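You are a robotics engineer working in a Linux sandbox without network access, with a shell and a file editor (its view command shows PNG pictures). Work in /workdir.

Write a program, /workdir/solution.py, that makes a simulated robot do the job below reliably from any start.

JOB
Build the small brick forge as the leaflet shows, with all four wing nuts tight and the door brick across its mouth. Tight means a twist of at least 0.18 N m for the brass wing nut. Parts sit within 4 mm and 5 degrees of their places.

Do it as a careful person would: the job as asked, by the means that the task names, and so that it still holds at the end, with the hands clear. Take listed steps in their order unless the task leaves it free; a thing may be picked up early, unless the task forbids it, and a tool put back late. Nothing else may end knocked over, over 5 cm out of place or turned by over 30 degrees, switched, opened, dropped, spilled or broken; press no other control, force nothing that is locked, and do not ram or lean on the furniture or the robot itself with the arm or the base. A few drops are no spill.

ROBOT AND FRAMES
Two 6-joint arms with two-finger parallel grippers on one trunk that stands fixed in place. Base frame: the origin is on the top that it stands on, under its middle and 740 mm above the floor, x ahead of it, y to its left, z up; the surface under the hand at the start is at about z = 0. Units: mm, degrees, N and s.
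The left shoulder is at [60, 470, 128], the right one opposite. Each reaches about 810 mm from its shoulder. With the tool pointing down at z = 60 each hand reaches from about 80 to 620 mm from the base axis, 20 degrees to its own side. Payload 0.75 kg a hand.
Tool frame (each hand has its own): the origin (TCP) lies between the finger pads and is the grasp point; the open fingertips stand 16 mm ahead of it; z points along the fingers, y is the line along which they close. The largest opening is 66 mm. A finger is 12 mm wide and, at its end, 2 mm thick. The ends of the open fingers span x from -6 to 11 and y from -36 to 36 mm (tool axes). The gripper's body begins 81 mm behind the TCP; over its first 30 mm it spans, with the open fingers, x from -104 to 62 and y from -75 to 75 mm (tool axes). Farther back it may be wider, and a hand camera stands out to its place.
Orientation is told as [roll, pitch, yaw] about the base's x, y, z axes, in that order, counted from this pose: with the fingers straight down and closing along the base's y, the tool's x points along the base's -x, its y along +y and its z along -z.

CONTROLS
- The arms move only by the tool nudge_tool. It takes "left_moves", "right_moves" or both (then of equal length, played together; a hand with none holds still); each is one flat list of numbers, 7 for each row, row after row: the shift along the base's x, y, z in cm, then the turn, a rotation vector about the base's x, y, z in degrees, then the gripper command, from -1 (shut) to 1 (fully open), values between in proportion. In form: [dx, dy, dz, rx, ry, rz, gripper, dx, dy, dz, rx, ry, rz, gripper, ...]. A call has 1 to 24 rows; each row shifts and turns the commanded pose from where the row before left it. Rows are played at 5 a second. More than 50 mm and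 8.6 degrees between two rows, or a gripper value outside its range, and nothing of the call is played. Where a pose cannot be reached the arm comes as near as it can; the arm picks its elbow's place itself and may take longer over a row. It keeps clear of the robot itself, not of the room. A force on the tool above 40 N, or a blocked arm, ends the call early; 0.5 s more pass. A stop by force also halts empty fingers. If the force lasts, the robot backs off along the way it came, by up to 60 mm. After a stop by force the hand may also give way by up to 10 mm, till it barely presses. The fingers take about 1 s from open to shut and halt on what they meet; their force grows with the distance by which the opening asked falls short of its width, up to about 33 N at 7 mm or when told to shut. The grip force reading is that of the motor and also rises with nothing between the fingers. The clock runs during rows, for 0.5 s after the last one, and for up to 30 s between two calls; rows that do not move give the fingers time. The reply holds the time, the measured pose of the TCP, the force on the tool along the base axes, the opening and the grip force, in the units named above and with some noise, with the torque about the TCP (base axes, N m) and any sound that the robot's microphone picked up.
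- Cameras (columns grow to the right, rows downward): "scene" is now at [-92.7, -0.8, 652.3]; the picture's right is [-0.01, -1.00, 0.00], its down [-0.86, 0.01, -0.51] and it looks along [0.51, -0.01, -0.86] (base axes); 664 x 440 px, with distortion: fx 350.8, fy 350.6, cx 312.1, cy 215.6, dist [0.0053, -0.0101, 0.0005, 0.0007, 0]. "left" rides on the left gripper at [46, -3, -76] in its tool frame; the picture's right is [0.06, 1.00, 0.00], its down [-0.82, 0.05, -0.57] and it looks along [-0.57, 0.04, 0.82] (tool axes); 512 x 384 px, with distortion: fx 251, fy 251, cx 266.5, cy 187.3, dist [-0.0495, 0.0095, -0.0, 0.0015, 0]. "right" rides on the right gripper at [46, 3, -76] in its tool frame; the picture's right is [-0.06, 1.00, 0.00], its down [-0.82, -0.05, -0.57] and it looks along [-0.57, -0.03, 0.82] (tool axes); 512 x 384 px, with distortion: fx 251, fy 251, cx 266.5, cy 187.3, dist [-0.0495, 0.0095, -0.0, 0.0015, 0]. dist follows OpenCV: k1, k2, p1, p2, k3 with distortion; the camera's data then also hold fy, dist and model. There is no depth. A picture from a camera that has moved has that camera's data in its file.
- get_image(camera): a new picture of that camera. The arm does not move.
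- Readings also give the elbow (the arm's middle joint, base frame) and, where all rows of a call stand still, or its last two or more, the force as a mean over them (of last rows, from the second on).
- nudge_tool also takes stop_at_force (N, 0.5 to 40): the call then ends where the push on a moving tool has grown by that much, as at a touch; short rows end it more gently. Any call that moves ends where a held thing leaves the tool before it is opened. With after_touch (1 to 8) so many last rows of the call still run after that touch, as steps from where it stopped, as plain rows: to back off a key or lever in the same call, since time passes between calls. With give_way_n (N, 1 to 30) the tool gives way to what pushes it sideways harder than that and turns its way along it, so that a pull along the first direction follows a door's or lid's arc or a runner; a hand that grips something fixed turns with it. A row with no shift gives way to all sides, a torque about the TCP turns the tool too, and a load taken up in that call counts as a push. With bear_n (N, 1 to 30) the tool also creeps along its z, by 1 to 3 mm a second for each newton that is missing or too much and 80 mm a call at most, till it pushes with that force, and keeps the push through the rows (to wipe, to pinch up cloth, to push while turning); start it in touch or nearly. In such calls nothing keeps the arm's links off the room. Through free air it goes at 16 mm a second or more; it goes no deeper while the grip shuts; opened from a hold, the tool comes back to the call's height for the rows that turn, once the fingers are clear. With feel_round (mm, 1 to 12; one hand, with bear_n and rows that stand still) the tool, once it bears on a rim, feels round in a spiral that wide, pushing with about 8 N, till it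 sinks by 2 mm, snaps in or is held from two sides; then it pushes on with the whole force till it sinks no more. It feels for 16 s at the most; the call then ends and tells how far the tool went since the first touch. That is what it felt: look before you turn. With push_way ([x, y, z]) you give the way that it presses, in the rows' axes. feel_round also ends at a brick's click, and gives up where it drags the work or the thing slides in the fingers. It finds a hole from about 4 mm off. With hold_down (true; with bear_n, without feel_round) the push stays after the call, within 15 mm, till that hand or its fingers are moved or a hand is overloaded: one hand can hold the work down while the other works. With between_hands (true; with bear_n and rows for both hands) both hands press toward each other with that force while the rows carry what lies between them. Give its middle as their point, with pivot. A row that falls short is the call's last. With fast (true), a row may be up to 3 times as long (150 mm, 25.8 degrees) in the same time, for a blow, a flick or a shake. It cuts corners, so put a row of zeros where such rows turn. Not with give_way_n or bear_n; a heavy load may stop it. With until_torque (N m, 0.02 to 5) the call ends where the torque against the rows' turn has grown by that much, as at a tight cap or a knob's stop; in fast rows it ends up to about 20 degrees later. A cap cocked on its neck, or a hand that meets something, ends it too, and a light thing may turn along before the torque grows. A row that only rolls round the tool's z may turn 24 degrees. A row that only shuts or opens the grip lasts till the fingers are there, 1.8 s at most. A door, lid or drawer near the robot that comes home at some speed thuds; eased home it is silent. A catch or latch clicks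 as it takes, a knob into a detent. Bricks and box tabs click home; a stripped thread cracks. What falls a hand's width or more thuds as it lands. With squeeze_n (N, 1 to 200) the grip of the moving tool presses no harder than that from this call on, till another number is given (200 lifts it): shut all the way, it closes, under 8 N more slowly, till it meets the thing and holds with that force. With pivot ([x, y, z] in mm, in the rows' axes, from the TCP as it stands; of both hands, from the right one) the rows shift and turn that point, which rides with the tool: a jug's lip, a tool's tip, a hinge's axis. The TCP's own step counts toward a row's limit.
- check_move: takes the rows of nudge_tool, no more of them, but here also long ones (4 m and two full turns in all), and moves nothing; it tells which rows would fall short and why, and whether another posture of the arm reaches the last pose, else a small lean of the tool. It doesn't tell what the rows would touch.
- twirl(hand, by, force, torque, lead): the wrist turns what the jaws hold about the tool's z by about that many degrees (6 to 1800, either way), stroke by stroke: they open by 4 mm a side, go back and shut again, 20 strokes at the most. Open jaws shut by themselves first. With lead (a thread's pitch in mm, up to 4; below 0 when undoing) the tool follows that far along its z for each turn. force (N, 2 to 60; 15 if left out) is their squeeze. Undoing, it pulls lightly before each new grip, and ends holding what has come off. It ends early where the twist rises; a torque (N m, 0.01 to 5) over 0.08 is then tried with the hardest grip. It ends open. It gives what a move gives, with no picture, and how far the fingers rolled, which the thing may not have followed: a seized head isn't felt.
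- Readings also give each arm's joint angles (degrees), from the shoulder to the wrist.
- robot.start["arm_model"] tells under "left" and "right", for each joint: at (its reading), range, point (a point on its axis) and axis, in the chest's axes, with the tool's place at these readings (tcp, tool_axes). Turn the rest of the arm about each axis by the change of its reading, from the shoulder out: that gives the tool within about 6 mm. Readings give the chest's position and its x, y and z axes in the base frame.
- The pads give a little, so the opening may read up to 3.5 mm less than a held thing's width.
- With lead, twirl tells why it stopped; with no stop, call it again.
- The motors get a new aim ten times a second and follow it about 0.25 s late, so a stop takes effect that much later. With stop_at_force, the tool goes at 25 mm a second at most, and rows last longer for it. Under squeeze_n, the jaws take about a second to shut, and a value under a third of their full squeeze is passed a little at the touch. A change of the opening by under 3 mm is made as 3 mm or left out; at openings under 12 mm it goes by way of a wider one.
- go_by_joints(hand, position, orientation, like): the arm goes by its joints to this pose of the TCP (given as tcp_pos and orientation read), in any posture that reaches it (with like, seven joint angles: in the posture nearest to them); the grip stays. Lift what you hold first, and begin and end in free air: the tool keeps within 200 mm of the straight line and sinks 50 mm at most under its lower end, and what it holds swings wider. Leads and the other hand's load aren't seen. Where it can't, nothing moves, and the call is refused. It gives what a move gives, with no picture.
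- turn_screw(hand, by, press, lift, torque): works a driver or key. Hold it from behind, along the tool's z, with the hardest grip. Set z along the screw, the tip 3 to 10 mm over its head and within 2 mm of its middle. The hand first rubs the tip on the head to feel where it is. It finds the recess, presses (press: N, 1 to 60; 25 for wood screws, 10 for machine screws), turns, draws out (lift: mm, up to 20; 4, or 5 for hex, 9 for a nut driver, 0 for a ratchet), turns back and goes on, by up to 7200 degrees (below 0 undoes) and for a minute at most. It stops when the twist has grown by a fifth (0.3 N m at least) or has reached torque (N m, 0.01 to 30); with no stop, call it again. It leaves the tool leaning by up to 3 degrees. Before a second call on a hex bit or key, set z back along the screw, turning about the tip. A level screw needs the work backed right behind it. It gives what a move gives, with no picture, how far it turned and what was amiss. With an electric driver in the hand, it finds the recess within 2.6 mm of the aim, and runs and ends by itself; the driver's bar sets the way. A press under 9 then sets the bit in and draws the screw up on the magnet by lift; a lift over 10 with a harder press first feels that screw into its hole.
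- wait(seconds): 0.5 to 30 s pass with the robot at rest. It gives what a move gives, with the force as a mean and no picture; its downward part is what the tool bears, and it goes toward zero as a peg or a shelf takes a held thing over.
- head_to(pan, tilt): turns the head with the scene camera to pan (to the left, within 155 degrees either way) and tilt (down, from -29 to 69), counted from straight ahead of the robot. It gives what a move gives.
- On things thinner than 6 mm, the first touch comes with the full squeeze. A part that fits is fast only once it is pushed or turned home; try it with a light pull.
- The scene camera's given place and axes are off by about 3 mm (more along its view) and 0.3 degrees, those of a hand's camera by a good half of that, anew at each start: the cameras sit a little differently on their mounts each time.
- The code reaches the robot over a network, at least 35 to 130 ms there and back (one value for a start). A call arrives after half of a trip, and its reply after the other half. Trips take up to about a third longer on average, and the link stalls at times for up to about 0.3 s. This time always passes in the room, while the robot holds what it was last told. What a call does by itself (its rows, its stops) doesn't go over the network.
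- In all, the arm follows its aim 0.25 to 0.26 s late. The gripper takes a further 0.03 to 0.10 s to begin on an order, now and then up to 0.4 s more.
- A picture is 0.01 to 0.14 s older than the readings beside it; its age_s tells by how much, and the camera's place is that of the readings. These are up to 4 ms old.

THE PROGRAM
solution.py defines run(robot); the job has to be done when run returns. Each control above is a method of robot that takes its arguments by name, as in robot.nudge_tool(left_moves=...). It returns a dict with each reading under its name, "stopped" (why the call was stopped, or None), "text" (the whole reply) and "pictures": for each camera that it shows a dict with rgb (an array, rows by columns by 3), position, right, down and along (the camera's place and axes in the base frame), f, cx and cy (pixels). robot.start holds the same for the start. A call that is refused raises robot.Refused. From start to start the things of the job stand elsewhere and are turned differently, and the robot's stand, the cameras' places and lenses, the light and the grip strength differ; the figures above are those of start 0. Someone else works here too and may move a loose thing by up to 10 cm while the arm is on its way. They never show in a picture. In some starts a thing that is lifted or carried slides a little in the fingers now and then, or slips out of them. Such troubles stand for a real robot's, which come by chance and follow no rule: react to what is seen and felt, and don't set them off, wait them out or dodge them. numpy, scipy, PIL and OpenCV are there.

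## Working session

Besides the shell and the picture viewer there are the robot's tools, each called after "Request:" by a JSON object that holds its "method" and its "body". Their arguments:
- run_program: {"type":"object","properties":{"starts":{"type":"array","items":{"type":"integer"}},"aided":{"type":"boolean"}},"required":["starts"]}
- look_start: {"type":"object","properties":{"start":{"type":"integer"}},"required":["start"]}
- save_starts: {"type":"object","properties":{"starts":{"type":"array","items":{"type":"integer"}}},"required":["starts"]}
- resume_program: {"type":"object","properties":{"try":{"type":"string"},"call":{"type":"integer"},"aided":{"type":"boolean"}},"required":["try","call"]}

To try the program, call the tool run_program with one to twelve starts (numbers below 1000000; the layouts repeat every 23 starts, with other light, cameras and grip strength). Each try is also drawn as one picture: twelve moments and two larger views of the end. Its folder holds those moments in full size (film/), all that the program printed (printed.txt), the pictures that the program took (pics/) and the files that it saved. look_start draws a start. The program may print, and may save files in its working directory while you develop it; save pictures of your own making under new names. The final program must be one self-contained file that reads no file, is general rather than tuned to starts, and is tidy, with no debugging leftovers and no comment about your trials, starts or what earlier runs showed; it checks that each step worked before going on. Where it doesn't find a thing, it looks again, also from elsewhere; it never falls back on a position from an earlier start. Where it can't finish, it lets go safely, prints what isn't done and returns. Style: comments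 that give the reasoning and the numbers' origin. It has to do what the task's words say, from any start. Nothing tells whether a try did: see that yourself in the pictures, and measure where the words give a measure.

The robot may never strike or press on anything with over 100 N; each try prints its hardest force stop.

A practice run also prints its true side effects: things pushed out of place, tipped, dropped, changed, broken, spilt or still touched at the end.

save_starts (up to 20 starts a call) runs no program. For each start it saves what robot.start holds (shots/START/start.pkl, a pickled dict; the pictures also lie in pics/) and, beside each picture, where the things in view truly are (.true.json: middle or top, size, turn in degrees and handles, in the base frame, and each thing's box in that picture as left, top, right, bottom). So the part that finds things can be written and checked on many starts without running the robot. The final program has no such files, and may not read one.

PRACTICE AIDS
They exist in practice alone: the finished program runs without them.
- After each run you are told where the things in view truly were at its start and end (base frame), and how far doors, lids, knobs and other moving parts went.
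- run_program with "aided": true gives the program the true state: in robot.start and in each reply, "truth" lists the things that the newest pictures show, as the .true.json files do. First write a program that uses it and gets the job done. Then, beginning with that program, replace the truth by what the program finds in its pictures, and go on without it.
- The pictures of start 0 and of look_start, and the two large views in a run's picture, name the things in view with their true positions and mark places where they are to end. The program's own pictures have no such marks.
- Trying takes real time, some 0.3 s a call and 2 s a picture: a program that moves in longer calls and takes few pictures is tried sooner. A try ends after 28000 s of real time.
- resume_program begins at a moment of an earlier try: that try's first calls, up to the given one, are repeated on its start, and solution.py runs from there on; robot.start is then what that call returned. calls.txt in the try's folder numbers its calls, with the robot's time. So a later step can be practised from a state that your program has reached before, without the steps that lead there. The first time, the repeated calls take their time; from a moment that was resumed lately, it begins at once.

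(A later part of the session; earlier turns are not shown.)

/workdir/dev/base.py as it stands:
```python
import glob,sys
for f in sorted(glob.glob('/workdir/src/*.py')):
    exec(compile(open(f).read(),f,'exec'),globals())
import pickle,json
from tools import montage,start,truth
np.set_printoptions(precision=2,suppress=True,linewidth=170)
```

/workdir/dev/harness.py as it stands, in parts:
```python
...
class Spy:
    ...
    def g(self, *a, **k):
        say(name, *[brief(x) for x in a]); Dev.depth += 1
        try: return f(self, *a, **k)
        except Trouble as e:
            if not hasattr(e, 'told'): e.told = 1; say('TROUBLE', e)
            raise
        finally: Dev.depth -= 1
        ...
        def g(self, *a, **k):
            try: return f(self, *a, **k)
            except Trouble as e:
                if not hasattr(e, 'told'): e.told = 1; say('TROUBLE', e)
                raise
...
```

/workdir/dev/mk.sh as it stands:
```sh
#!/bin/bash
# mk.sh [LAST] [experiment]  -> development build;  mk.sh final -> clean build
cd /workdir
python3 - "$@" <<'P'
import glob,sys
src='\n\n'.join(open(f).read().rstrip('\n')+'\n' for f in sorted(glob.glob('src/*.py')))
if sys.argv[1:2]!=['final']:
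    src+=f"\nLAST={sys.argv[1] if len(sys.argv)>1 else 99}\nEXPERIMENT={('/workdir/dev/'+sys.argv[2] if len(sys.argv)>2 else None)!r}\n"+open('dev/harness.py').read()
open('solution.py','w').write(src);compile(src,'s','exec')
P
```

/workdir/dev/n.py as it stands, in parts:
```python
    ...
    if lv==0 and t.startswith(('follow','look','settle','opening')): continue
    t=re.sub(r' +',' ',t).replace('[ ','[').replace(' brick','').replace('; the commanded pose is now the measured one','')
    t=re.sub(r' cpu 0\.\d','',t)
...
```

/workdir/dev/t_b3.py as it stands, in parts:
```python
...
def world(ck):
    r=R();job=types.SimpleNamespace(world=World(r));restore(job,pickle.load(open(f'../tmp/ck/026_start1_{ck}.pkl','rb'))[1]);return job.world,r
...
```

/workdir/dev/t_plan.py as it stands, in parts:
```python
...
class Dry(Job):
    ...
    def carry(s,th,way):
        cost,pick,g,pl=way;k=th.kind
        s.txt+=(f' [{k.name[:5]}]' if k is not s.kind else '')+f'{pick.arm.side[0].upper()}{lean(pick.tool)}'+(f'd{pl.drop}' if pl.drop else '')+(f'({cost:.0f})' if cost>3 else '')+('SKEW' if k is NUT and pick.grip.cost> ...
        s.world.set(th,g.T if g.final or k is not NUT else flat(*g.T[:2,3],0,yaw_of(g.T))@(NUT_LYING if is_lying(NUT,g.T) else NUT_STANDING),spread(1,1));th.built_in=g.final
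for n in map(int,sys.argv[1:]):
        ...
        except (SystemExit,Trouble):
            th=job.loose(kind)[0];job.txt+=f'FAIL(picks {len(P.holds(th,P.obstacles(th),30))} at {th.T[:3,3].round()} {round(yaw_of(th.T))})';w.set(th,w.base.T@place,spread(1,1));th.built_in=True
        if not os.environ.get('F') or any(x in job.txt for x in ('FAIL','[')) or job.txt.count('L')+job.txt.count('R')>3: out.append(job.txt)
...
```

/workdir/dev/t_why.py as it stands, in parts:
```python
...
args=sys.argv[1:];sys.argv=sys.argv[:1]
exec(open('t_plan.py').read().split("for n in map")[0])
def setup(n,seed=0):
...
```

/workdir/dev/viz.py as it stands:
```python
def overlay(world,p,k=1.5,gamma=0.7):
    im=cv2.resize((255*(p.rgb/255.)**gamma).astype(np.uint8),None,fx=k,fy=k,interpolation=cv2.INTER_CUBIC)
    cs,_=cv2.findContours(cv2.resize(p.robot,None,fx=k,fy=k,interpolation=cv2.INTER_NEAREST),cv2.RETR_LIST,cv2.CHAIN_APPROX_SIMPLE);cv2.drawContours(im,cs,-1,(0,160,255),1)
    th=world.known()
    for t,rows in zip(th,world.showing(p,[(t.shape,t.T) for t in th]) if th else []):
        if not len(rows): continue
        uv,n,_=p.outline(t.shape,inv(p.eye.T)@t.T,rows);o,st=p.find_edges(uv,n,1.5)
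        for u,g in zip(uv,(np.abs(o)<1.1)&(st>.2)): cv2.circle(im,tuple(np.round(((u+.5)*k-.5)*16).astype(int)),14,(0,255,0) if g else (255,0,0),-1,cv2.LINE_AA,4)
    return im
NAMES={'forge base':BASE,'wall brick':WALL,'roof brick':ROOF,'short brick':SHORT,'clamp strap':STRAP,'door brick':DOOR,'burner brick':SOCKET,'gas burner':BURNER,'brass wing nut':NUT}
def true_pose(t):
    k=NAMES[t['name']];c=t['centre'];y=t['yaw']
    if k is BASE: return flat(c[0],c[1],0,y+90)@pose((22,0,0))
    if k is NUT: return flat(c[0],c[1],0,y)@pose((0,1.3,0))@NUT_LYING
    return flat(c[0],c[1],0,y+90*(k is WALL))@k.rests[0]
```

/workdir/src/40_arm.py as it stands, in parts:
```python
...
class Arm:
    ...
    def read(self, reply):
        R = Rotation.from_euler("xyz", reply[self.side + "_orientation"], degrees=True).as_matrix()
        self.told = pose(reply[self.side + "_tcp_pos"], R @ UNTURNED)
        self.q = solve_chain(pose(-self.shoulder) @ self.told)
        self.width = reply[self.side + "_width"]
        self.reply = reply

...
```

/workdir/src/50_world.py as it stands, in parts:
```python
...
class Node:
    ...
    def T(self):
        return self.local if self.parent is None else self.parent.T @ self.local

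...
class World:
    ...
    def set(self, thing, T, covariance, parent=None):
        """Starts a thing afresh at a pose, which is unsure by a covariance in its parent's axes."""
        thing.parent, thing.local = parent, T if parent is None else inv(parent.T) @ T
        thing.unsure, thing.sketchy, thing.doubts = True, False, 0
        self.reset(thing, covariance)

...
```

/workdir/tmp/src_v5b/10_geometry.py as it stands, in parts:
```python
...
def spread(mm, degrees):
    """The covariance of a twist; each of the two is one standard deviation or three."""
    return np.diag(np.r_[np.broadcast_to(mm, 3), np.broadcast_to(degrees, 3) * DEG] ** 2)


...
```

```bash
cd /workdir/dev; pkill -f t_plan; python3 - <<'E'
s=open('t_plan.py').read()
s=s.replace("spread(1,1));th.built_in=g.final","spread(1,1),s.world.base if g.final else None);th.built_in=g.final").replace("w.set(th,w.base.T@place,spread(1,1))","w.set(th,w.base.T@place,spread(1,1),w.base)")
open('t_plan.py','w').write(s)
E
(F=1 timeout 570 python3 t_plan.py 2 0 4 6 8 10 14 16 18 20 22 > ../tmp/p0.txt 2>&1 &) ; F=1 timeout 570 python3 t_plan.py 1 3 5 7 9 11 13 15 17 19 21 > ../tmp/p1.txt 2>&1; sleep 5; cat ../tmp/p0.txt ../tmp/p1.txt | cut -c1-330
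```

```text
2 80 
0 75 
4 75 wing :R25(7)R38(4)R44(4)R0
6 57 
8 55 
10 86 wing : SHOVE(r39 [ 657. -250.]/26->[ 663. -231.]/-15) R38(3)R0
14 69 
1 79 wall : [short]R17(7)L8(5)R0d13
3 77 wall : [burne]R0(4) [wing ]R0(9)L35(6)L0d13
5 69 
7 47 wall : [wing ]R38(7)L0d13
9 52 wing :R12(8)R38(4)R38(6)R8
11 50 
13 69 wall : [wing ]R0(9)L17(5)L0d13 wing :R0(7)R38(6)R0(3)L0
15 114 wall : [short]R8(7)R0d13(3) wing : SHOVE(r42 [  56. -346.]/86->[ 102. -343.]/69)  SHOVE(r27 [ 102. -343.]/69->[  50. -321.]/100) R44(6)R0
```

```bash
cd /workdir; echo "{139:{16:(0,0,0)},141:{14:(3,4,0)},142:{15:(6,4,0)},143:{9:(10,10,0)},144:{7:(8,5,0)},146:{5:(-15,10,0)},149:{4:(10,-8,0)}}" > dev/FAULTS; cat dev/CAP; dev/mk.sh; rm -rf tmp/src_v6; cp -r src tmp/src_v6; df -h /workdir | tail -1
```

```text
2000
/dev/vda        252G  4.2G   77G   6% /
```

Request:
{"method": "run_program", "body": {"starts": [139,140,141,142,143,144,146,149,151,153,157,160], "aided": true}}

```text
start 139: the program ran to its end; ended at 1855 s after 1046 calls; force stops 0; side effects: none; picture: runs/035_start139/film.png
truly, at the start (base frame, mm): forge base middle [313.0, -90.0, 74.0], turned -90.0 degrees; wall brick middle [292.0, 51.0, 16.0], turned -84.0 degrees; wall brick middle [173.0, 172.0, 16.0], turned -100.0 degrees; wall brick middle [128.0, -27.0, 16.0], turned -153.0 degrees; wall brick middle [293.0, 355.0, 16.0], turned 126.0 degrees; short brick middle [492.0, 8.0, 16.0], turned 36.0 degrees; roof brick middle [62.0, -184.0, 16.0], turned -156.0 degrees; clamp strap middle [265.0, -434.0, 15.0], turned -8.0 degrees; short brick middle [485.0, 214.0, 16.0], turned -145.0 degrees; roof brick middle [585.0, -432.0, 16.0], turned -19.0 degrees; clamp strap middle [257.0, -490.0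, 15.0], turned -8.0 degrees; burner brick middle [368.0, -300.0, 28.0], turned -141.0 degrees; gas burner middle [421.0, 131.0, 74.0], turned -130.0 degrees; door brick middle [497.0, -162.0, 37.0], turned 90.0 degrees; brass wing nut middle [397.0, -540.0, 5.0], turned 104.0 degrees; brass wing nut middle [407.0, -640.0, 5.0], turned -79.0 degrees
truly, at the end (base frame, mm): forge base middle [313.0, -90.0, 74.0], turned -90.0 degrees; wall brick middle [334.0, -32.0, 54.0], turned 90.0 degrees; wall brick middle [336.0, -31.0, 86.0], turned -90.0 degrees; wall brick middle [335.0, -150.0, 54.0], turned -90.0 degrees; wall brick middle [334.0, -149.0, 86.0], turned 90.0 degrees; roof brick middle [385.0, -91.0, 118.0], turned -90.0 degrees; clamp strap middle [387.0, -89.0, 136.0], turned -90.0 degrees; roof brick middle [285.0, -89.0, 118.0], turned -90.0 degrees; clamp strap middle [284.0, -91.0, 136.0], turned -90.0 degrees; burner brick middle [334.0, -90.0, 130.0], turned 90.0 degrees; gas burner middle [334.0, -91.0, 181.0], turned 136.0 degrees; door brick middle [238.0, -92.0, 78.0], turned 90.0 degrees; brass wing nut middle [284.0, -31.0, 148.0], turned -161.0 degrees; brass wing nut middle [284.0, -149.0, 148.0], turned 16.0 degrees; brass wing nut middle [386.0, -149.0, 148.0], turned 179.0 degrees; brass wing nut middle [386.0, -31.0, 148.0], turned 128.0 degrees
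Stopped: gave up on the door brick: no way to bring the door brick to its place.
Not done: door brick.
calls 1046 time 1854.5 cpu 265 done 16 troubles 23 MB 354

start 140: the program ran to its end; ended at 1750 s after 1014 calls; force stops 0; side effects: none; picture: runs/035_start140/film.png
truly, at the start (base frame, mm): forge base middle [409.0, 55.0, 74.0], turned 101.0 degrees; wall brick middle [287.0, 225.0, 16.0], turned -89.0 degrees; wall brick middle [199.0, 344.0, 16.0], turned 134.0 degrees; wall brick middle [291.0, 521.0, 16.0], turned 21.0 degrees; wall brick middle [497.0, 581.0, 16.0], turned -96.0 degrees; short brick middle [351.0, 298.0, 16.0], turned 158.0 degrees; roof brick middle [179.0, 99.0, 16.0], turned -63.0 degrees; clamp strap middle [304.0, -320.0, 15.0], turned -3.0 degrees; short brick middle [524.0, 385.0, 16.0], turned -10.0 degrees; roof brick middle [225.0, -102.0, 16.0], turned -99.0 degrees; clamp strap middle [301.0, -376.0, 15.0], turned -3.0 degrees; burner brick middle [591.0, -316.0, 28.0], turned -146.0 degrees; gas burner middle [436.0, 406.0, 74.0], turned 171.0 degrees; door brick middle [518.0, 247.0, 37.0], turned -102.0 degrees; brass wing nut middle [524.0, -190.0, 5.0], turned 59.0 degrees; brass wing nut middle [476.0, -241.0, 5.0], turned 56.0 degrees
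truly, at the end (base frame, mm): forge base middle [408.0, 54.0, 74.0], turned 101.0 degrees; wall brick middle [398.0, -9.0, 54.0], turned 101.0 degrees; wall brick middle [376.0, 108.0, 54.0], turned -79.0 degrees; wall brick middle [397.0, -8.0, 86.0], turned 101.0 degrees; wall brick middle [377.0, 108.0, 86.0], turned -79.0 degrees; short brick middle [330.0, 40.0, 54.0], turned 101.0 degrees; roof brick middle [337.0, 41.0, 118.0], turned -80.0 degrees; clamp strap middle [337.0, 41.0, 136.0], turned 100.0 degrees; short brick middle [331.0, 40.0, 86.0], turned -79.0 degrees; roof brick middle [436.0, 61.0, 118.0], turned -79.0 degrees; clamp strap middle [437.0, 61.0, 136.0], turned 101.0 degrees; burner brick middle [388.0, 51.0, 130.0], turned -79.0 degrees; gas burner middle [388.0, 50.0, 181.0], turned 104.0 degrees; door brick middle [478.0, 67.0, 75.0], turned -80.0 degrees; brass wing nut middle [448.0, 2.0, 148.0], turned 120.0 degrees; brass wing nut middle [426.0, 118.0, 148.0], turned -33.0 degrees
The forge is built and its wing nuts are tight.
calls 1014 time 1750.3 cpu 135 done 17 troubles 2 MB 361

start 141: the program ran to its end; ended at 2120 s after 1173 calls; force stops 1, the hardest at 53 N; side effects: none; picture: runs/035_start141/film.png
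truly, at the start (base frame, mm): forge base middle [331.0, 3.0, 74.0], turned -88.0 degrees; wall brick middle [287.0, 154.0, 16.0], turned -85.0 degrees; wall brick middle [168.0, 72.0, 16.0], turned 176.0 degrees; wall brick middle [428.0, 248.0, 16.0], turned 92.0 degrees; wall brick middle [302.0, 517.0, 16.0], turned -46.0 degrees; short brick middle [515.0, 373.0, 16.0], turned 110.0 degrees; roof brick middle [364.0, -464.0, 16.0], turned 12.0 degrees; clamp strap middle [234.0, -327.0, 15.0], turned -10.0 degrees; short brick middle [177.0, 293.0, 16.0], turned -179.0 degrees; roof brick middle [111.0, -158.0, 16.0], turned -81.0 degrees; clamp strap middle [225.0, -383.0, 15.0], turned -10.0 degrees; burner brick middle [474.0, -202.0, 28.0], turned 99.0 degrees; gas burner middle [280.0, 229.0, 74.0], turned 66.0 degrees; door brick middle [497.0, 63.0, 37.0], turned 85.0 degrees; brass wing nut middle [485.0, -87.0, 5.0], turned 83.0 degrees; brass wing nut middle [618.0, -277.0, 5.0], turned -99.0 degrees
truly, at the end (base frame, mm): forge base middle [332.0, 3.0, 74.0], turned -88.0 degrees; wall brick middle [351.0, 64.0, 54.0], turned 92.0 degrees; wall brick middle [355.0, -55.0, 54.0], turned 91.0 degrees; wall brick middle [351.0, 64.0, 86.0], turned 92.0 degrees; wall brick middle [354.0, -56.0, 86.0], turned 92.0 degrees; roof brick middle [303.0, 3.0, 118.0], turned 92.0 degrees; clamp strap middle [405.0, 6.0, 136.0], turned 92.0 degrees; roof brick middle [403.0, 5.0, 118.0], turned -88.0 degrees; clamp strap middle [303.0, 3.0, 136.0], turned -88.0 degrees; burner brick middle [351.0, 14.0, 146.0], turned 92.0 degrees; gas burner middle [280.0, 229.0, 74.0], turned 66.0 degrees; door brick middle [497.0, 63.0, 37.0], turned 85.0 degrees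; brass wing nut middle [402.0, 65.0, 148.0], turned 84.0 degrees; brass wing nut middle [300.0, 61.0, 148.0], turned 142.0 degrees; brass wing nut middle [304.0, -56.0, 148.0], turned -13.0 degrees; brass wing nut middle [406.0, -53.0, 148.0], turned -86.0 degrees
Stopped: gave up on the burner brick: no way to bring the burner brick to its place.
Not done: burner brick, burner, door brick.
calls 1173 time 2119.5 cpu 285 done 14 troubles 26 MB 354

start 142: the program ran to its end; ended at 1817 s after 1013 calls; force stops 0; side effects: none; picture: runs/035_start142/film.png
truly, at the start (base frame, mm): forge base middle [299.0, -127.0, 74.0], turned -89.0 degrees; wall brick middle [342.0, 63.0, 16.0], turned -155.0 degrees; wall brick middle [100.0, -18.0, 16.0], turned 10.0 degrees; wall brick middle [159.0, 186.0, 16.0], turned -70.0 degrees; wall brick middle [379.0, 210.0, 16.0], turned -63.0 degrees; short brick middle [473.0, -100.0, 16.0], turned 114.0 degrees; roof brick middle [35.0, -202.0, 16.0], turned -139.0 degrees; clamp strap middle [349.0, -490.0, 15.0], turned -20.0 degrees; short brick middle [200.0, 331.0, 16.0], turned 13.0 degrees; roof brick middle [302.0, -351.0, 16.0], turned -23.0 degrees; clamp strap middle [329.0, -543.0, 15.0], turned -20.0 degrees; burner brick middle [517.0, -368.0, 28.0], turned -91.0 degrees; gas burner middle [560.0, 287.0, 74.0], turned 26.0 degrees; door brick middle [422.0, 435.0, 37.0], turned 130.0 degrees; brass wing nut middle [181.0, -527.0, 5.0], turned 60.0 degrees; brass wing nut middle [462.0, -176.0, 5.0], turned 24.0 degrees
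truly, at the end (base frame, mm): forge base middle [299.0, -126.0, 74.0], turned -89.0 degrees; wall brick middle [320.0, -67.0, 54.0], turned -89.0 degrees; wall brick middle [323.0, -184.0, 54.0], turned -89.0 degrees; wall brick middle [323.0, -185.0, 86.0], turned 92.0 degrees; wall brick middle [320.0, -67.0, 86.0], turned -89.0 degrees; roof brick middle [271.0, -127.0, 118.0], turned 92.0 degrees; clamp strap middle [372.0, -125.0, 136.0], turned -89.0 degrees; roof brick middle [371.0, -125.0, 118.0], turned -89.0 degrees; clamp strap middle [269.0, -128.0, 136.0], turned 91.0 degrees; burner brick middle [321.0, -126.0, 130.0], turned -88.0 degrees; gas burner middle [321.0, -127.0, 181.0], turned 39.0 degrees; door brick middle [228.0, -127.0, 75.0], turned 91.0 degrees; brass wing nut middle [269.0, -68.0, 148.0], turned -41.0 degrees; brass wing nut middle [373.0, -184.0, 148.0], turned -171.0 degrees; brass wing nut middle [371.0, -66.0, 148.0], turned -157.0 degrees; brass wing nut middle [271.0, -186.0, 148.0], turned -162.0 degrees
The forge is built and its wing nuts are tight.
calls 1013 time 1817.1 cpu 188 done 17 troubles 5 MB 354

start 143: the program ran to its end; ended at 1679 s after 1001 calls; force stops 0; side effects: none; picture: runs/035_start143/film.png
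truly, at the start (base frame, mm): forge base middle [282.0, 26.0, 74.0], turned -89.0 degrees; wall brick middle [87.0, 172.0, 16.0], turned 82.0 degrees; wall brick middle [97.0, 278.0, 16.0], turned -113.0 degrees; wall brick middle [265.0, 429.0, 16.0], turned -85.0 degrees; wall brick middle [594.0, 294.0, 16.0], turned 65.0 degrees; short brick middle [334.0, 189.0, 16.0], turned -162.0 degrees; roof brick middle [85.0, -174.0, 16.0], turned 26.0 degrees; clamp strap middle [246.0, -349.0, 15.0], turned 26.0 degrees; short brick middle [611.0, 422.0, 16.0], turned -1.0 degrees; roof brick middle [303.0, -200.0, 16.0], turned -113.0 degrees; clamp strap middle [271.0, -400.0, 15.0], turned 26.0 degrees; burner brick middle [452.0, -190.0, 28.0], turned 54.0 degrees; gas burner middle [367.0, 286.0, 74.0], turned -25.0 degrees; door brick middle [496.0, 70.0, 37.0], turned -118.0 degrees; brass wing nut middle [433.0, -83.0, 5.0], turned 18.0 degrees; brass wing nut middle [530.0, -329.0, 5.0], turned -172.0 degrees
truly, at the end (base frame, mm): forge base middle [282.0, 26.0, 74.0], turned -89.0 degrees; wall brick middle [302.0, 86.0, 54.0], turned -89.0 degrees; wall brick middle [304.0, -32.0, 54.0], turned 91.0 degrees; wall brick middle [301.0, 85.0, 86.0], turned -89.0 degrees; wall brick middle [304.0, -32.0, 86.0], turned 91.0 degrees; roof brick middle [251.0, 25.0, 118.0], turned 91.0 degrees; clamp strap middle [354.0, 28.0, 136.0], turned 91.0 degrees; roof brick middle [353.0, 27.0, 118.0], turned -89.0 degrees; clamp strap middle [252.0, 26.0, 136.0], turned 91.0 degrees; burner brick middle [303.0, 26.0, 130.0], turned -89.0 degrees; gas burner middle [304.0, 26.0, 181.0], turned -86.0 degrees; door brick middle [208.0, 25.0, 75.0], turned -90.0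 degrees; brass wing nut middle [353.0, 87.0, 148.0], turned -41.0 degrees; brass wing nut middle [355.0, -31.0, 148.0], turned 51.0 degrees; brass wing nut middle [251.0, 85.0, 148.0], turned 145.0 degrees; brass wing nut middle [253.0, -33.0, 148.0], turned 35.0 degrees
The forge is built and its wing nuts are tight.
calls 1001 time 1678.6 cpu 149 done 17 troubles 1 MB 354

start 144: the program ran to its end; ended at 1778 s after 997 calls; force stops 1, the hardest at 40 N; side effects: none; picture: runs/035_start144/film.png
truly, at the start (base frame, mm): forge base middle [271.0, -51.0, 74.0], turned -88.0 degrees; wall brick middle [296.0, 117.0, 16.0], turned 80.0 degrees; wall brick middle [279.0, 187.0, 16.0], turned -91.0 degrees; wall brick middle [84.0, 122.0, 16.0], turned -179.0 degrees; wall brick middle [121.0, 292.0, 16.0], turned 134.0 degrees; short brick middle [484.0, 143.0, 16.0], turned -115.0 degrees; roof brick middle [155.0, -284.0, 16.0], turned 153.0 degrees; clamp strap middle [322.0, -408.0, 15.0], turned -5.0 degrees; short brick middle [515.0, 372.0, 16.0], turned -123.0 degrees; roof brick middle [346.0, -304.0, 16.0], turned -25.0 degrees; clamp strap middle [317.0, -464.0, 15.0], turned -5.0 degrees; burner brick middle [464.0, 0.0, 28.0], turned -62.0 degrees; gas burner middle [416.0, 278.0, 74.0], turned 26.0 degrees; door brick middle [268.0, 254.0, 37.0], turned -15.0 degrees; brass wing nut middle [486.0, -435.0, 5.0], turned -161.0 degrees; brass wing nut middle [471.0, -387.0, 5.0], turned -109.0 degrees
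truly, at the end (base frame, mm): forge base middle [271.0, -51.0, 74.0], turned -88.0 degrees; wall brick middle [291.0, 9.0, 54.0], turned 92.0 degrees; wall brick middle [295.0, -110.0, 54.0], turned 92.0 degrees; wall brick middle [290.0, 9.0, 86.0], turned 92.0 degrees; wall brick middle [295.0, -109.0, 86.0], turned 91.0 degrees; roof brick middle [242.0, -53.0, 118.0], turned 92.0 degrees; clamp strap middle [344.0, -49.0, 136.0], turned -88.0 degrees; roof brick middle [344.0, -49.0, 118.0], turned -88.0 degrees; clamp strap middle [242.0, -51.0, 136.0], turned 92.0 degrees; burner brick middle [293.0, -50.0, 130.0], turned -88.0 degrees; gas burner middle [292.0, -51.0, 181.0], turned -145.0 degrees; door brick middle [195.0, -53.0, 75.0], turned 92.0 degrees; brass wing nut middle [244.0, -111.0, 148.0], turned -12.0 degrees; brass wing nut middle [240.0, 7.0, 148.0], turned -150.0 degrees; brass wing nut middle [346.0, -107.0, 148.0], turned -173.0 degrees; brass wing nut middle [342.0, 10.0, 148.0], turned -67.0 degrees
The forge is built and its wing nuts are tight.
calls 997 time 1778.1 cpu 158 done 17 troubles 4 MB 354

start 146: the program ran to its end; ended at 1812 s after 1029 calls; force stops 0; side effects: none; picture: runs/035_start146/film.png
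truly, at the start (base frame, mm): forge base middle [314.0, 60.0, 74.0], turned -90.0 degrees; wall brick middle [133.0, 71.0, 16.0], turned -153.0 degrees; wall brick middle [266.0, 301.0, 16.0], turned -90.0 degrees; wall brick middle [283.0, 377.0, 16.0], turned -86.0 degrees; wall brick middle [259.0, 537.0, 16.0], turned 173.0 degrees; short brick middle [275.0, 212.0, 16.0], turned 37.0 degrees; roof brick middle [498.0, -124.0, 16.0], turned 106.0 degrees; clamp strap middle [368.0, -297.0, 15.0], turned 0.0 degrees; short brick middle [586.0, 385.0, 16.0], turned 155.0 degrees; roof brick middle [222.0, -130.0, 16.0], turned -122.0 degrees; clamp strap middle [368.0, -353.0, 15.0], turned 0.0 degrees; burner brick middle [389.0, -155.0, 28.0], turned -89.0 degrees; gas burner middle [622.0, 461.0, 74.0], turned -139.0 degrees; door brick middle [445.0, 274.0, 37.0], turned 105.0 degrees; brass wing nut middle [514.0, -363.0, 5.0], turned -84.0 degrees; brass wing nut middle [303.0, -437.0, 5.0], turned -9.0 degrees
truly, at the end (base frame, mm): forge base middle [313.0, 60.0, 74.0], turned -90.0 degrees; wall brick middle [334.0, 0.0, 54.0], turned -90.0 degrees; wall brick middle [334.0, 119.0, 54.0], turned -90.0 degrees; wall brick middle [335.0, 120.0, 86.0], turned 90.0 degrees; wall brick middle [334.0, 2.0, 86.0], turned 90.0 degrees; roof brick middle [385.0, 59.0, 118.0], turned 90.0 degrees; clamp strap middle [385.0, 59.0, 136.0], turned 90.0 degrees; roof brick middle [284.0, 61.0, 118.0], turned -89.0 degrees; clamp strap middle [283.0, 59.0, 136.0], turned 90.0 degrees; burner brick middle [334.0, 60.0, 130.0], turned -90.0 degrees; gas burner middle [335.0, 60.0, 181.0], turned -107.0 degrees; door brick middle [240.0, 59.0, 75.0], turned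 -89.0 degrees; brass wing nut middle [386.0, 1.0, 148.0], turned 123.0 degrees; brass wing nut middle [284.0, 1.0, 148.0], turned 19.0 degrees; brass wing nut middle [284.0, 119.0, 148.0], turned 138.0 degrees; brass wing nut middle [386.0, 119.0, 148.0], turned 140.0 degrees
The forge is built and its wing nuts are tight.
calls 1029 time 1812.4 cpu 167 done 17 troubles 3 MB 354

start 149: the program ran to its end; ended at 1783 s after 1040 calls; force stops 0; side effects: none; picture: runs/035_start149/film.png
truly, at the start (base frame, mm): forge base middle [353.0, 10.0, 74.0], turned -90.0 degrees; wall brick middle [114.0, 92.0, 16.0], turned 112.0 degrees; wall brick middle [285.0, 229.0, 16.0], turned -179.0 degrees; wall brick middle [641.0, 352.0, 16.0], turned 139.0 degrees; wall brick middle [235.0, 388.0, 16.0], turned -66.0 degrees; short brick middle [414.0, 313.0, 16.0], turned -68.0 degrees; roof brick middle [99.0, -181.0, 16.0], turned -57.0 degrees; clamp strap middle [298.0, -326.0, 15.0], turned -11.0 degrees; short brick middle [322.0, 559.0, 16.0], turned 34.0 degrees; roof brick middle [309.0, -184.0, 16.0], turned -84.0 degrees; clamp strap middle [287.0, -381.0, 15.0], turned -11.0 degrees; burner brick middle [351.0, -498.0, 28.0], turned 147.0 degrees; gas burner middle [404.0, 185.0, 74.0], turned -174.0 degrees; door brick middle [531.0, 161.0, 37.0], turned 88.0 degrees; brass wing nut middle [548.0, -276.0, 5.0], turned 104.0 degrees; brass wing nut middle [484.0, -338.0, 5.0], turned -175.0 degrees
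truly, at the end (base frame, mm): forge base middle [353.0, 10.0, 74.0], turned -90.0 degrees; wall brick middle [374.0, -49.0, 54.0], turned 90.0 degrees; wall brick middle [375.0, 68.0, 54.0], turned -90.0 degrees; wall brick middle [374.0, -48.0, 86.0], turned 90.0 degrees; wall brick middle [376.0, 68.0, 86.0], turned 90.0 degrees; roof brick middle [324.0, 11.0, 118.0], turned -89.0 degrees; clamp strap middle [426.0, 11.0, 136.0], turned -91.0 degrees; roof brick middle [426.0, 10.0, 118.0], turned -90.0 degrees; clamp strap middle [325.0, 10.0, 136.0], turned -90.0 degrees; burner brick middle [377.0, 10.0, 130.0], turned 90.0 degrees; gas burner middle [377.0, 11.0, 181.0], turned -178.0 degrees; door brick middle [280.0, 10.0, 75.0], turned 90.0 degrees; brass wing nut middle [426.0, -49.0, 148.0], turned 121.0 degrees; brass wing nut middle [324.0, -49.0, 148.0], turned 12.0 degrees; brass wing nut middle [324.0, 69.0, 148.0], turned 141.0 degrees; brass wing nut middle [426.0, 69.0, 148.0], turned 138.0 degrees
The forge is built and its wing nuts are tight.
calls 1040 time 1783.4 cpu 159 done 17 troubles 2 MB 354

start 151: the program ran to its end; ended at 1758 s after 1015 calls; force stops 0; side effects: none; picture: runs/035_start151/film.png
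truly, at the start (base frame, mm): forge base middle [295.0, -20.0, 74.0], turned -89.0 degrees; wall brick middle [275.0, 115.0, 16.0], turned -89.0 degrees; wall brick middle [74.0, 140.0, 16.0], turned 92.0 degrees; wall brick middle [184.0, 251.0, 16.0], turned -100.0 degrees; wall brick middle [304.0, 400.0, 16.0], turned -134.0 degrees; short brick middle [325.0, 219.0, 16.0], turned -34.0 degrees; roof brick middle [48.0, -210.0, 16.0], turned -20.0 degrees; clamp strap middle [278.0, -409.0, 15.0], turned 15.0 degrees; short brick middle [527.0, 316.0, 16.0], turned 61.0 degrees; roof brick middle [229.0, -226.0, 16.0], turned -80.0 degrees; clamp strap middle [293.0, -463.0, 15.0], turned 15.0 degrees; burner brick middle [457.0, -228.0, 28.0], turned -5.0 degrees; gas burner middle [448.0, 287.0, 74.0], turned -45.0 degrees; door brick middle [452.0, 165.0, 37.0], turned 126.0 degrees; brass wing nut middle [440.0, -75.0, 5.0], turned 99.0 degrees; brass wing nut middle [272.0, -568.0, 5.0], turned -10.0 degrees
truly, at the end (base frame, mm): forge base middle [295.0, -19.0, 74.0], turned -89.0 degrees; wall brick middle [315.0, 40.0, 54.0], turned 91.0 degrees; wall brick middle [317.0, -79.0, 54.0], turned 91.0 degrees; wall brick middle [315.0, 40.0, 86.0], turned 91.0 degrees; wall brick middle [318.0, -79.0, 86.0], turned -89.0 degrees; roof brick middle [265.0, -21.0, 118.0], turned -89.0 degrees; clamp strap middle [368.0, -17.0, 136.0], turned 91.0 degrees; roof brick middle [368.0, -18.0, 118.0], turned 91.0 degrees; clamp strap middle [266.0, -20.0, 136.0], turned 91.0 degrees; burner brick middle [316.0, -18.0, 130.0], turned -89.0 degrees; gas burner middle [316.0, -18.0, 181.0], turned -49.0 degrees; door brick middle [222.0, -23.0, 75.0],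 turned -89.0 degrees; brass wing nut middle [367.0, 41.0, 148.0], turned -82.0 degrees; brass wing nut middle [265.0, 39.0, 148.0], turned 124.0 degrees; brass wing nut middle [369.0, -77.0, 148.0], turned 22.0 degrees; brass wing nut middle [267.0, -79.0, 148.0], turned 31.0 degrees
The forge is built and its wing nuts are tight.
calls 1015 time 1758.0 cpu 172 done 17 troubles 0 MB 354

start 153: the program ran to its end; ended at 1878 s after 1019 calls; force stops 0; side effects: none; picture: runs/035_start153/film.png
truly, at the start (base frame, mm): forge base middle [315.0, -91.0, 74.0], turned -92.0 degrees; wall brick middle [298.0, 69.0, 16.0], turned -92.0 degrees; wall brick middle [280.0, 129.0, 16.0], turned -89.0 degrees; wall brick middle [286.0, 215.0, 16.0], turned -115.0 degrees; wall brick middle [209.0, 330.0, 16.0], turned 106.0 degrees; short brick middle [487.0, -51.0, 16.0], turned -133.0 degrees; roof brick middle [122.0, -212.0, 16.0], turned -73.0 degrees; clamp strap middle [286.0, -462.0, 15.0], turned 2.0 degrees; short brick middle [532.0, 264.0, 16.0], turned 34.0 degrees; roof brick middle [495.0, -323.0, 16.0], turned -84.0 degrees; clamp strap middle [289.0, -518.0, 15.0], turned 2.0 degrees; burner brick middle [357.0, -320.0, 28.0], turned -25.0 degrees; gas burner middle [629.0, 278.0, 74.0], turned 115.0 degrees; door brick middle [469.0, 131.0, 37.0], turned -16.0 degrees; brass wing nut middle [643.0, -352.0, 5.0], turned -101.0 degrees; brass wing nut middle [569.0, -538.0, 5.0], turned 14.0 degrees
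truly, at the end (base frame, mm): forge base middle [315.0, -91.0, 74.0], turned -92.0 degrees; wall brick middle [339.0, -34.0, 54.0], turned -92.0 degrees; wall brick middle [334.0, -150.0, 54.0], turned -92.0 degrees; wall brick middle [340.0, -34.0, 86.0], turned 88.0 degrees; wall brick middle [333.0, -151.0, 86.0], turned 88.0 degrees; roof brick middle [286.0, -91.0, 118.0], turned 88.0 degrees; clamp strap middle [387.0, -94.0, 136.0], turned 88.0 degrees; roof brick middle [389.0, -94.0, 118.0], turned -92.0 degrees; clamp strap middle [285.0, -91.0, 136.0], turned 88.0 degrees; burner brick middle [338.0, -93.0, 130.0], turned -92.0 degrees; gas burner middle [337.0, -92.0, 181.0], turned 91.0 degrees; door brick middle [243.0, -89.0, 75.0], turned 88.0 degrees; brass wing nut middle [390.0, -35.0, 148.0], turned -71.0 degrees; brass wing nut middle [288.0, -31.0, 148.0], turned 14.0 degrees; brass wing nut middle [283.0, -149.0, 148.0], turned -164.0 degrees; brass wing nut middle [385.0, -153.0, 148.0], turned -7.0 degrees
The forge is built and its wing nuts are tight.
calls 1019 time 1877.6 cpu 240 done 17 troubles 6 MB 354

start 157: the program ran to its end; ended at 2531 s after 1333 calls; force stops 0; side effects: none; picture: runs/035_start157/film.png
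truly, at the start (base frame, mm): forge base middle [320.0, -114.0, 74.0], turned -91.0 degrees; wall brick middle [311.0, 52.0, 16.0], turned -87.0 degrees; wall brick middle [227.0, 132.0, 16.0], turned -76.0 degrees; wall brick middle [150.0, 214.0, 16.0], turned 99.0 degrees; wall brick middle [293.0, 300.0, 16.0], turned -74.0 degrees; short brick middle [398.0, 458.0, 16.0], turned -155.0 degrees; roof brick middle [153.0, -240.0, 16.0], turned -81.0 degrees; clamp strap middle [256.0, -443.0, 15.0], turned 14.0 degrees; short brick middle [511.0, -8.0, 16.0], turned 82.0 degrees; roof brick middle [359.0, -316.0, 16.0], turned -109.0 degrees; clamp strap middle [270.0, -497.0, 15.0], turned 14.0 degrees; burner brick middle [507.0, -276.0, 28.0], turned -110.0 degrees; gas burner middle [402.0, 138.0, 74.0], turned -168.0 degrees; door brick middle [571.0, 230.0, 37.0], turned -138.0 degrees; brass wing nut middle [428.0, -573.0, 5.0], turned -148.0 degrees; brass wing nut middle [606.0, -353.0, 5.0], turned -89.0 degrees
truly, at the end (base frame, mm): forge base middle [321.0, -110.0, 74.0], turned -92.0 degrees; wall brick middle [345.0, -52.0, 54.0], turned 88.0 degrees; wall brick middle [341.0, -170.0, 54.0], turned 88.0 degrees; wall brick middle [344.0, -51.0, 86.0], turned -92.0 degrees; wall brick middle [341.0, -169.0, 86.0], turned -92.0 degrees; roof brick middle [292.0, -110.0, 118.0], turned 89.0 degrees; clamp strap middle [394.0, -112.0, 136.0], turned 88.0 degrees; roof brick middle [392.0, -112.0, 118.0], turned 88.0 degrees; clamp strap middle [292.0, -109.0, 136.0], turned 88.0 degrees; burner brick middle [342.0, -112.0, 130.0], turned 88.0 degrees; gas burner middle [341.0, -113.0, 181.0], turned 88.0 degrees; door brick middle [245.0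, -185.0, 78.0], turned -75.0 degrees; brass wing nut middle [289.0, -168.0, 148.0], turned -168.0 degrees; brass wing nut middle [395.0, -54.0, 148.0], turned 22.0 degrees; brass wing nut middle [391.0, -172.0, 148.0], turned -178.0 degrees; brass wing nut middle [293.0, -50.0, 148.0], turned 16.0 degrees
Stopped: gave up on the door brick: the door brick has shifted on the forge.
Not done: door brick.
calls 1333 time 2531.0 cpu 352 done 16 troubles 25 MB 354

start 160: the program ran to its end; ended at 1864 s after 1045 calls; force stops 0; side effects: none; picture: runs/035_start160/film.png
truly, at the start (base frame, mm): forge base middle [313.0, -90.0, 74.0], turned -90.0 degrees; wall brick middle [246.0, 61.0, 16.0], turned -104.0 degrees; wall brick middle [226.0, 151.0, 16.0], turned -86.0 degrees; wall brick middle [323.0, 210.0, 16.0], turned -91.0 degrees; wall brick middle [253.0, 273.0, 16.0], turned -96.0 degrees; short brick middle [209.0, 405.0, 16.0], turned 83.0 degrees; roof brick middle [222.0, -364.0, 16.0], turned 156.0 degrees; clamp strap middle [346.0, -455.0, 15.0], turned 1.0 degrees; short brick middle [401.0, 74.0, 16.0], turned 136.0 degrees; roof brick middle [142.0, -162.0, 16.0], turned 101.0 degrees; clamp strap middle [348.0, -511.0, 15.0], turned 1.0 degrees; burner brick middle [458.0, -325.0, 28.0], turned -25.0 degrees; gas burner middle [487.0, 144.0, 74.0], turned -88.0 degrees; door brick middle [495.0, -155.0, 37.0], turned 77.0 degrees; brass wing nut middle [598.0, -383.0, 5.0], turned 34.0 degrees; brass wing nut middle [628.0, -447.0, 5.0], turned 64.0 degrees
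truly, at the end (base frame, mm): forge base middle [313.0, -90.0, 74.0], turned -90.0 degrees; wall brick middle [336.0, -31.0, 54.0], turned -90.0 degrees; wall brick middle [335.0, -148.0, 54.0], turned -90.0 degrees; wall brick middle [335.0, -30.0, 86.0], turned 89.0 degrees; wall brick middle [335.0, -148.0, 86.0], turned 90.0 degrees; roof brick middle [284.0, -89.0, 118.0], turned -90.0 degrees; clamp strap middle [385.0, -91.0, 136.0], turned -90.0 degrees; roof brick middle [385.0, -91.0, 118.0], turned 90.0 degrees; clamp strap middle [284.0, -90.0, 136.0], turned -90.0 degrees; burner brick middle [334.0, -90.0, 130.0], turned 90.0 degrees; gas burner middle [334.0, -90.0, 181.0], turned -66.0 degrees; door brick middle [241.0, -90.0, 75.0], turned -90.0 degrees; brass wing nut middle [284.0, -31.0, 148.0], turned -163.0 degrees; brass wing nut middle [284.0, -149.0, 148.0], turned -164.0 degrees; brass wing nut middle [386.0, -31.0, 148.0], turned 79.0 degrees; brass wing nut middle [386.0, -149.0, 148.0], turned -41.0 degrees
The forge is built and its wing nuts are tight.
calls 1045 time 1863.7 cpu 208 done 17 troubles 1 MB 354
```

```bash
cd /workdir; for r in runs/035*; do echo "== $r"; grep -E "TROUBLE|INJECT|FALLEN|limit at" $r/notes.txt | sed -E 's/ +/ /g; s/; the commanded pose is now the measured one//g' | awk '{k=$0; sub(/^\[[0-9]+ [0-9]+s\]/,"",k); if(k!=p) print; p=k}' | cut -c1-200 | head -16; done; python3 dev/rel.py runs/035*
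```

```text
== runs/035_start139
[974 1699s] INJECT late drop door brick@[222.6 -96.7 69.1]/-91
[976 1701s] TROUBLE injected drop
[984 1712s] FALLEN True door brick@[225.5 -97.8 43.9]/-91 20.91000377755644 [([238.0, -92.0, 78.0], 90.0, 22)] cpu 3.3
[985 1712s] TROUBLE no way to bring the door brick to its place
[1045 1847s] TROUBLE gave up on the door brick: no way to bring the door brick to its place
== runs/035_start140
[644 1073s] TROUBLE the wing nut's thread does not take
== runs/035_start141
[25 41s] TROUBLE the wing nut is not where it was seen
[321 529s] TROUBLE the right arm was stopped: stopped in row 5 (right hand): the held thing left the tool
[954 1674s] INJECT late drop burner brick@[356.1 7.9 192.4]/91
[956 1677s] TROUBLE injected drop
[966 1697s] FALLEN True burner brick@[384.3 -5.3 152.2]/93 72.91854230514859 [([349.0, 10.0, 148.0], 93.0, 34)] cpu 3.5
[975 1729s] !! nudge_tool stopped in row 11 (right hand): the force on the tool passed its limit at 53 N (the readings are from after the stop) ['stops so far: 1, the hardest at 53 N', 'stopped in row
[975 1729s] TROUBLE the right arm was stopped: stopped in row 11 (right hand): the force on the tool passed its limit at 53 N (the readings are from after the stop)
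[984 1749s] FALLEN True burner brick@[378.7 13.4 161.7]/92 98.59656347101536 [([349.0, 10.0, 148.0], 93.0, 34)] cpu 3.0
[984 1749s] TROUBLE the burner brick has shifted on the forge
[1001 1786s] FALLEN True burner brick@[359.2 54.3 169. ]/92 84.00393388731759 [([349.0, 10.0, 148.0], 93.0, 34)] cpu 3.6
[1001 1786s] TROUBLE the burner brick has shifted on the forge
[1017 1819s] FALLEN False burner brick [([349.0, 10.0, 148.0], 93.0, 34)] cpu 3.5
[1020 1832s] FALLEN True burner brick@[439.5 23.6 170.8]/106 92.56111979828319 [([349.0, 10.0, 148.0], 93.0, 34)] cpu 3.5
[1020 1832s] TROUBLE the burner brick has shifted on the forge
[1034 1858s] FALLEN False burner brick [([349.0, 10.0, 148.0], 93.0, 34)] cpu 2.8
[1037 1870s] FALLEN True burner brick@[394.4 31.1 179.7]/92 95.0005056153138 [([349.0, 10.0, 148.0], 93.0, 34)] cpu 3.2
== runs/035_start142
[56 97s] TROUBLE the right arm was stopped: out of reach
[654 1151s] TROUBLE the right arm was stopped: stopped in row 5 (right hand): the held thing left the tool
[938 1672s] INJECT late drop burner@[ 330.1 -120.8 170.1]/-179
[940 1674s] TROUBLE injected drop
[970 1725s] TROUBLE the door brick sits badly in the fingers
== runs/035_start143
[316 479s] INJECT late drop strap@[265.9 37.2 165.1]/91
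[318 482s] TROUBLE injected drop
[327 498s] FALLEN True strap@[268.4 37.8 142.3]/91 15.269569137117282 [([354.0, 28.0, 137.0], 91.0, 0), ([264.0, 35.0, 143.0], 91.0, 35)] cpu 3.4
== runs/035_start144
[272 463s] INJECT late drop roof brick@[251. -45.7 178.5]/-88
[274 466s] TROUBLE injected drop
[282 478s] FALLEN True roof brick@[269.3 -45.9 127. ]/-87 90.49002482208259 [([269.0, -47.0, 127.0], -88.0, 90), ([344.0, -48.0, 118.0], -88.0, 0)] cpu 3.7
[872 1580s] TROUBLE no room for this grip on the burner brick
[886 1609s] !! nudge_tool stopped in row 8 (right hand): the force on the tool passed its limit at 40 N (the readings are from after the stop) ['stops so far: 1, the hardest at 40 N', 'stopped in row 
[886 1609s] TROUBLE the right arm was stopped: stopped in row 8 (right hand): the force on the tool passed its limit at 40 N (the readings are from after the stop)
[959 1717s] TROUBLE the left arm was stopped: stopped in row 5 (left hand): the held thing left the tool
== runs/035_start146
[169 271s] TROUBLE the fingers do not get down round the short brick
[202 332s] INJECT late drop short brick@[378.5 70.6 129.5]/89
[204 335s] TROUBLE injected drop
[230 374s] TROUBLE the short brick does not go down
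== runs/035_start149
[37 61s] TROUBLE the fingers do not get down round the wing nut
[206 324s] TROUBLE the left arm does not reach that far
== runs/035_start151
== runs/035_start153
[712 1280s] TROUBLE the wing nut is not where it was
[794 1461s] TROUBLE the right arm was stopped: out of reach
== runs/035_start157
[265 476s] TROUBLE the roof brick is not where it was
[982 1762s] TROUBLE the door brick does not show in the fingers
[1000 1786s] TROUBLE the left arm was stopped: stopped in row 13 (left hand): the held thing left the tool
[1010 1804s] FALLEN True door brick@[ 310.8 -111.3 234.5]/27 9.39011139803342 [([245.0, -185.0, 78.0], -75.0, 15)] cpu 4.1
[1015 1820s] FALLEN True door brick@[381. -91.6 231.7]/25 2.931792853096094 [([245.0, -185.0, 78.0], -75.0, 15)] cpu 4.1
[1015 1820s] TROUBLE the door brick has shifted on the forge
[1030 1850s] FALLEN True door brick@[303. -58.7 252.8]/71 84.46303607701768 [([245.0, -185.0, 78.0], -75.0, 15)] cpu 3.0
[1030 1850s] TROUBLE the door brick has shifted on the forge
[1046 1882s] FALLEN True door brick@[366.4 -52. 262.7]/32 83.02809451643596 [([245.0, -185.0, 78.0], -75.0, 15)] cpu 2.8
[1046 1882s] TROUBLE the door brick has shifted on the forge
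[1061 1910s] FALLEN True door brick@[342. -84.7 271.5]/38 115.88792985873762 [([245.0, -185.0, 78.0], -75.0, 15)] cpu 3.4
[1061 1910s] TROUBLE the door brick has shifted on the forge
[1077 1944s] FALLEN True door brick@[424.2 -46.7 156.1]/-21 76.55890923739396 [([245.0, -185.0, 78.0], -75.0, 15)] cpu 3.8
[1077 1944s] TROUBLE the door brick has shifted on the forge
[1092 1972s] FALLEN False door brick [([245.0, -185.0, 78.0], -75.0, 15)] cpu 2.7
[1098 1994s] FALLEN False door brick [([245.0, -185.0, 78.0], -75.0, 15)] cpu 3.7
== runs/035_start160
[229 410s] TROUBLE the left arm was stopped: out of reach
035_start139 sh d0 -1,0,3>-1,-1,0 | sh d0 1,-1,0>0,1,0 | bu d0 -1,-2,1>0,0,0
035_start140 sh d0 -1,-0,3>-1,-0,0 | sh d0 -1,-0,2>-1,-0,0 | bu d0 -1,-2,0>-2,-1,0 | do d0 0,3,0>2,1,0
035_start141 sh d3 -3,-1,0>0,0,0 | sh d0 -1,-2,0>1,-2,0
035_start142 sh d0 0,1,2>0,1,0 | sh d0 0,2,2>0,2,0 | bu d0 -0,-1,1>-0,-0,0 | do d0 1,-2,0>2,0,0
035_start143 sh d0 -1,3,1>0,3,0 | sh d0 -2,1,0>-1,1,0 | bu d0 0,1,2>-1,1,0 | do d0 -1,0,2>-1,0,0
035_start144 sh d3 1,-1,2>2,-1,0 | sh d0 -1,-2,2>-1,-1,0 | bu d0 -1,0,0>0,0,0 | do d0 1,-1,1>-3,1,0
035_start146 sh d0 0,1,2>0,1,0 | sh d0 -1,0,3>-1,0,0 | bu d0 -1,1,2>-1,0,0 | do d0 0,-1,0>0,-1,0
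035_start149 sh d3 0,-1,0>0,0,0 | sh d0 -1,-1,0>0,-1,0 | bu d0 1,0,0>1,0,0 | do d0 -2,-1,1>0,0,0
035_start151 sh d3 -1,-1,0>-0,-1,0 | sh d0 -2,-1,0>1,1,0 | bu d0 0,1,0>0,1,0 | do d0 -1,-3,0>-0,-3,0
035_start153 sh d3 -1,-1,7>-2,-0,0 | sh d0 0,-1,3>0,-1,0 | bu d0 1,-1,0>1,-1,0 | do d0 1,-1,0>1,-1,0
035_start157 sh d0 -1,1,0>-1,1,0 | sh d0 -1,1,1>0,0,0 | bu d0 -1,-1,0>-1,-1,0
035_start160 sh d0 1,1,4>0,1,0 | sh d0 0,0,2>0,0,0 | bu d0 -1,0,0>-1,0,0 | do d0 2,1,4>1,0,0
```

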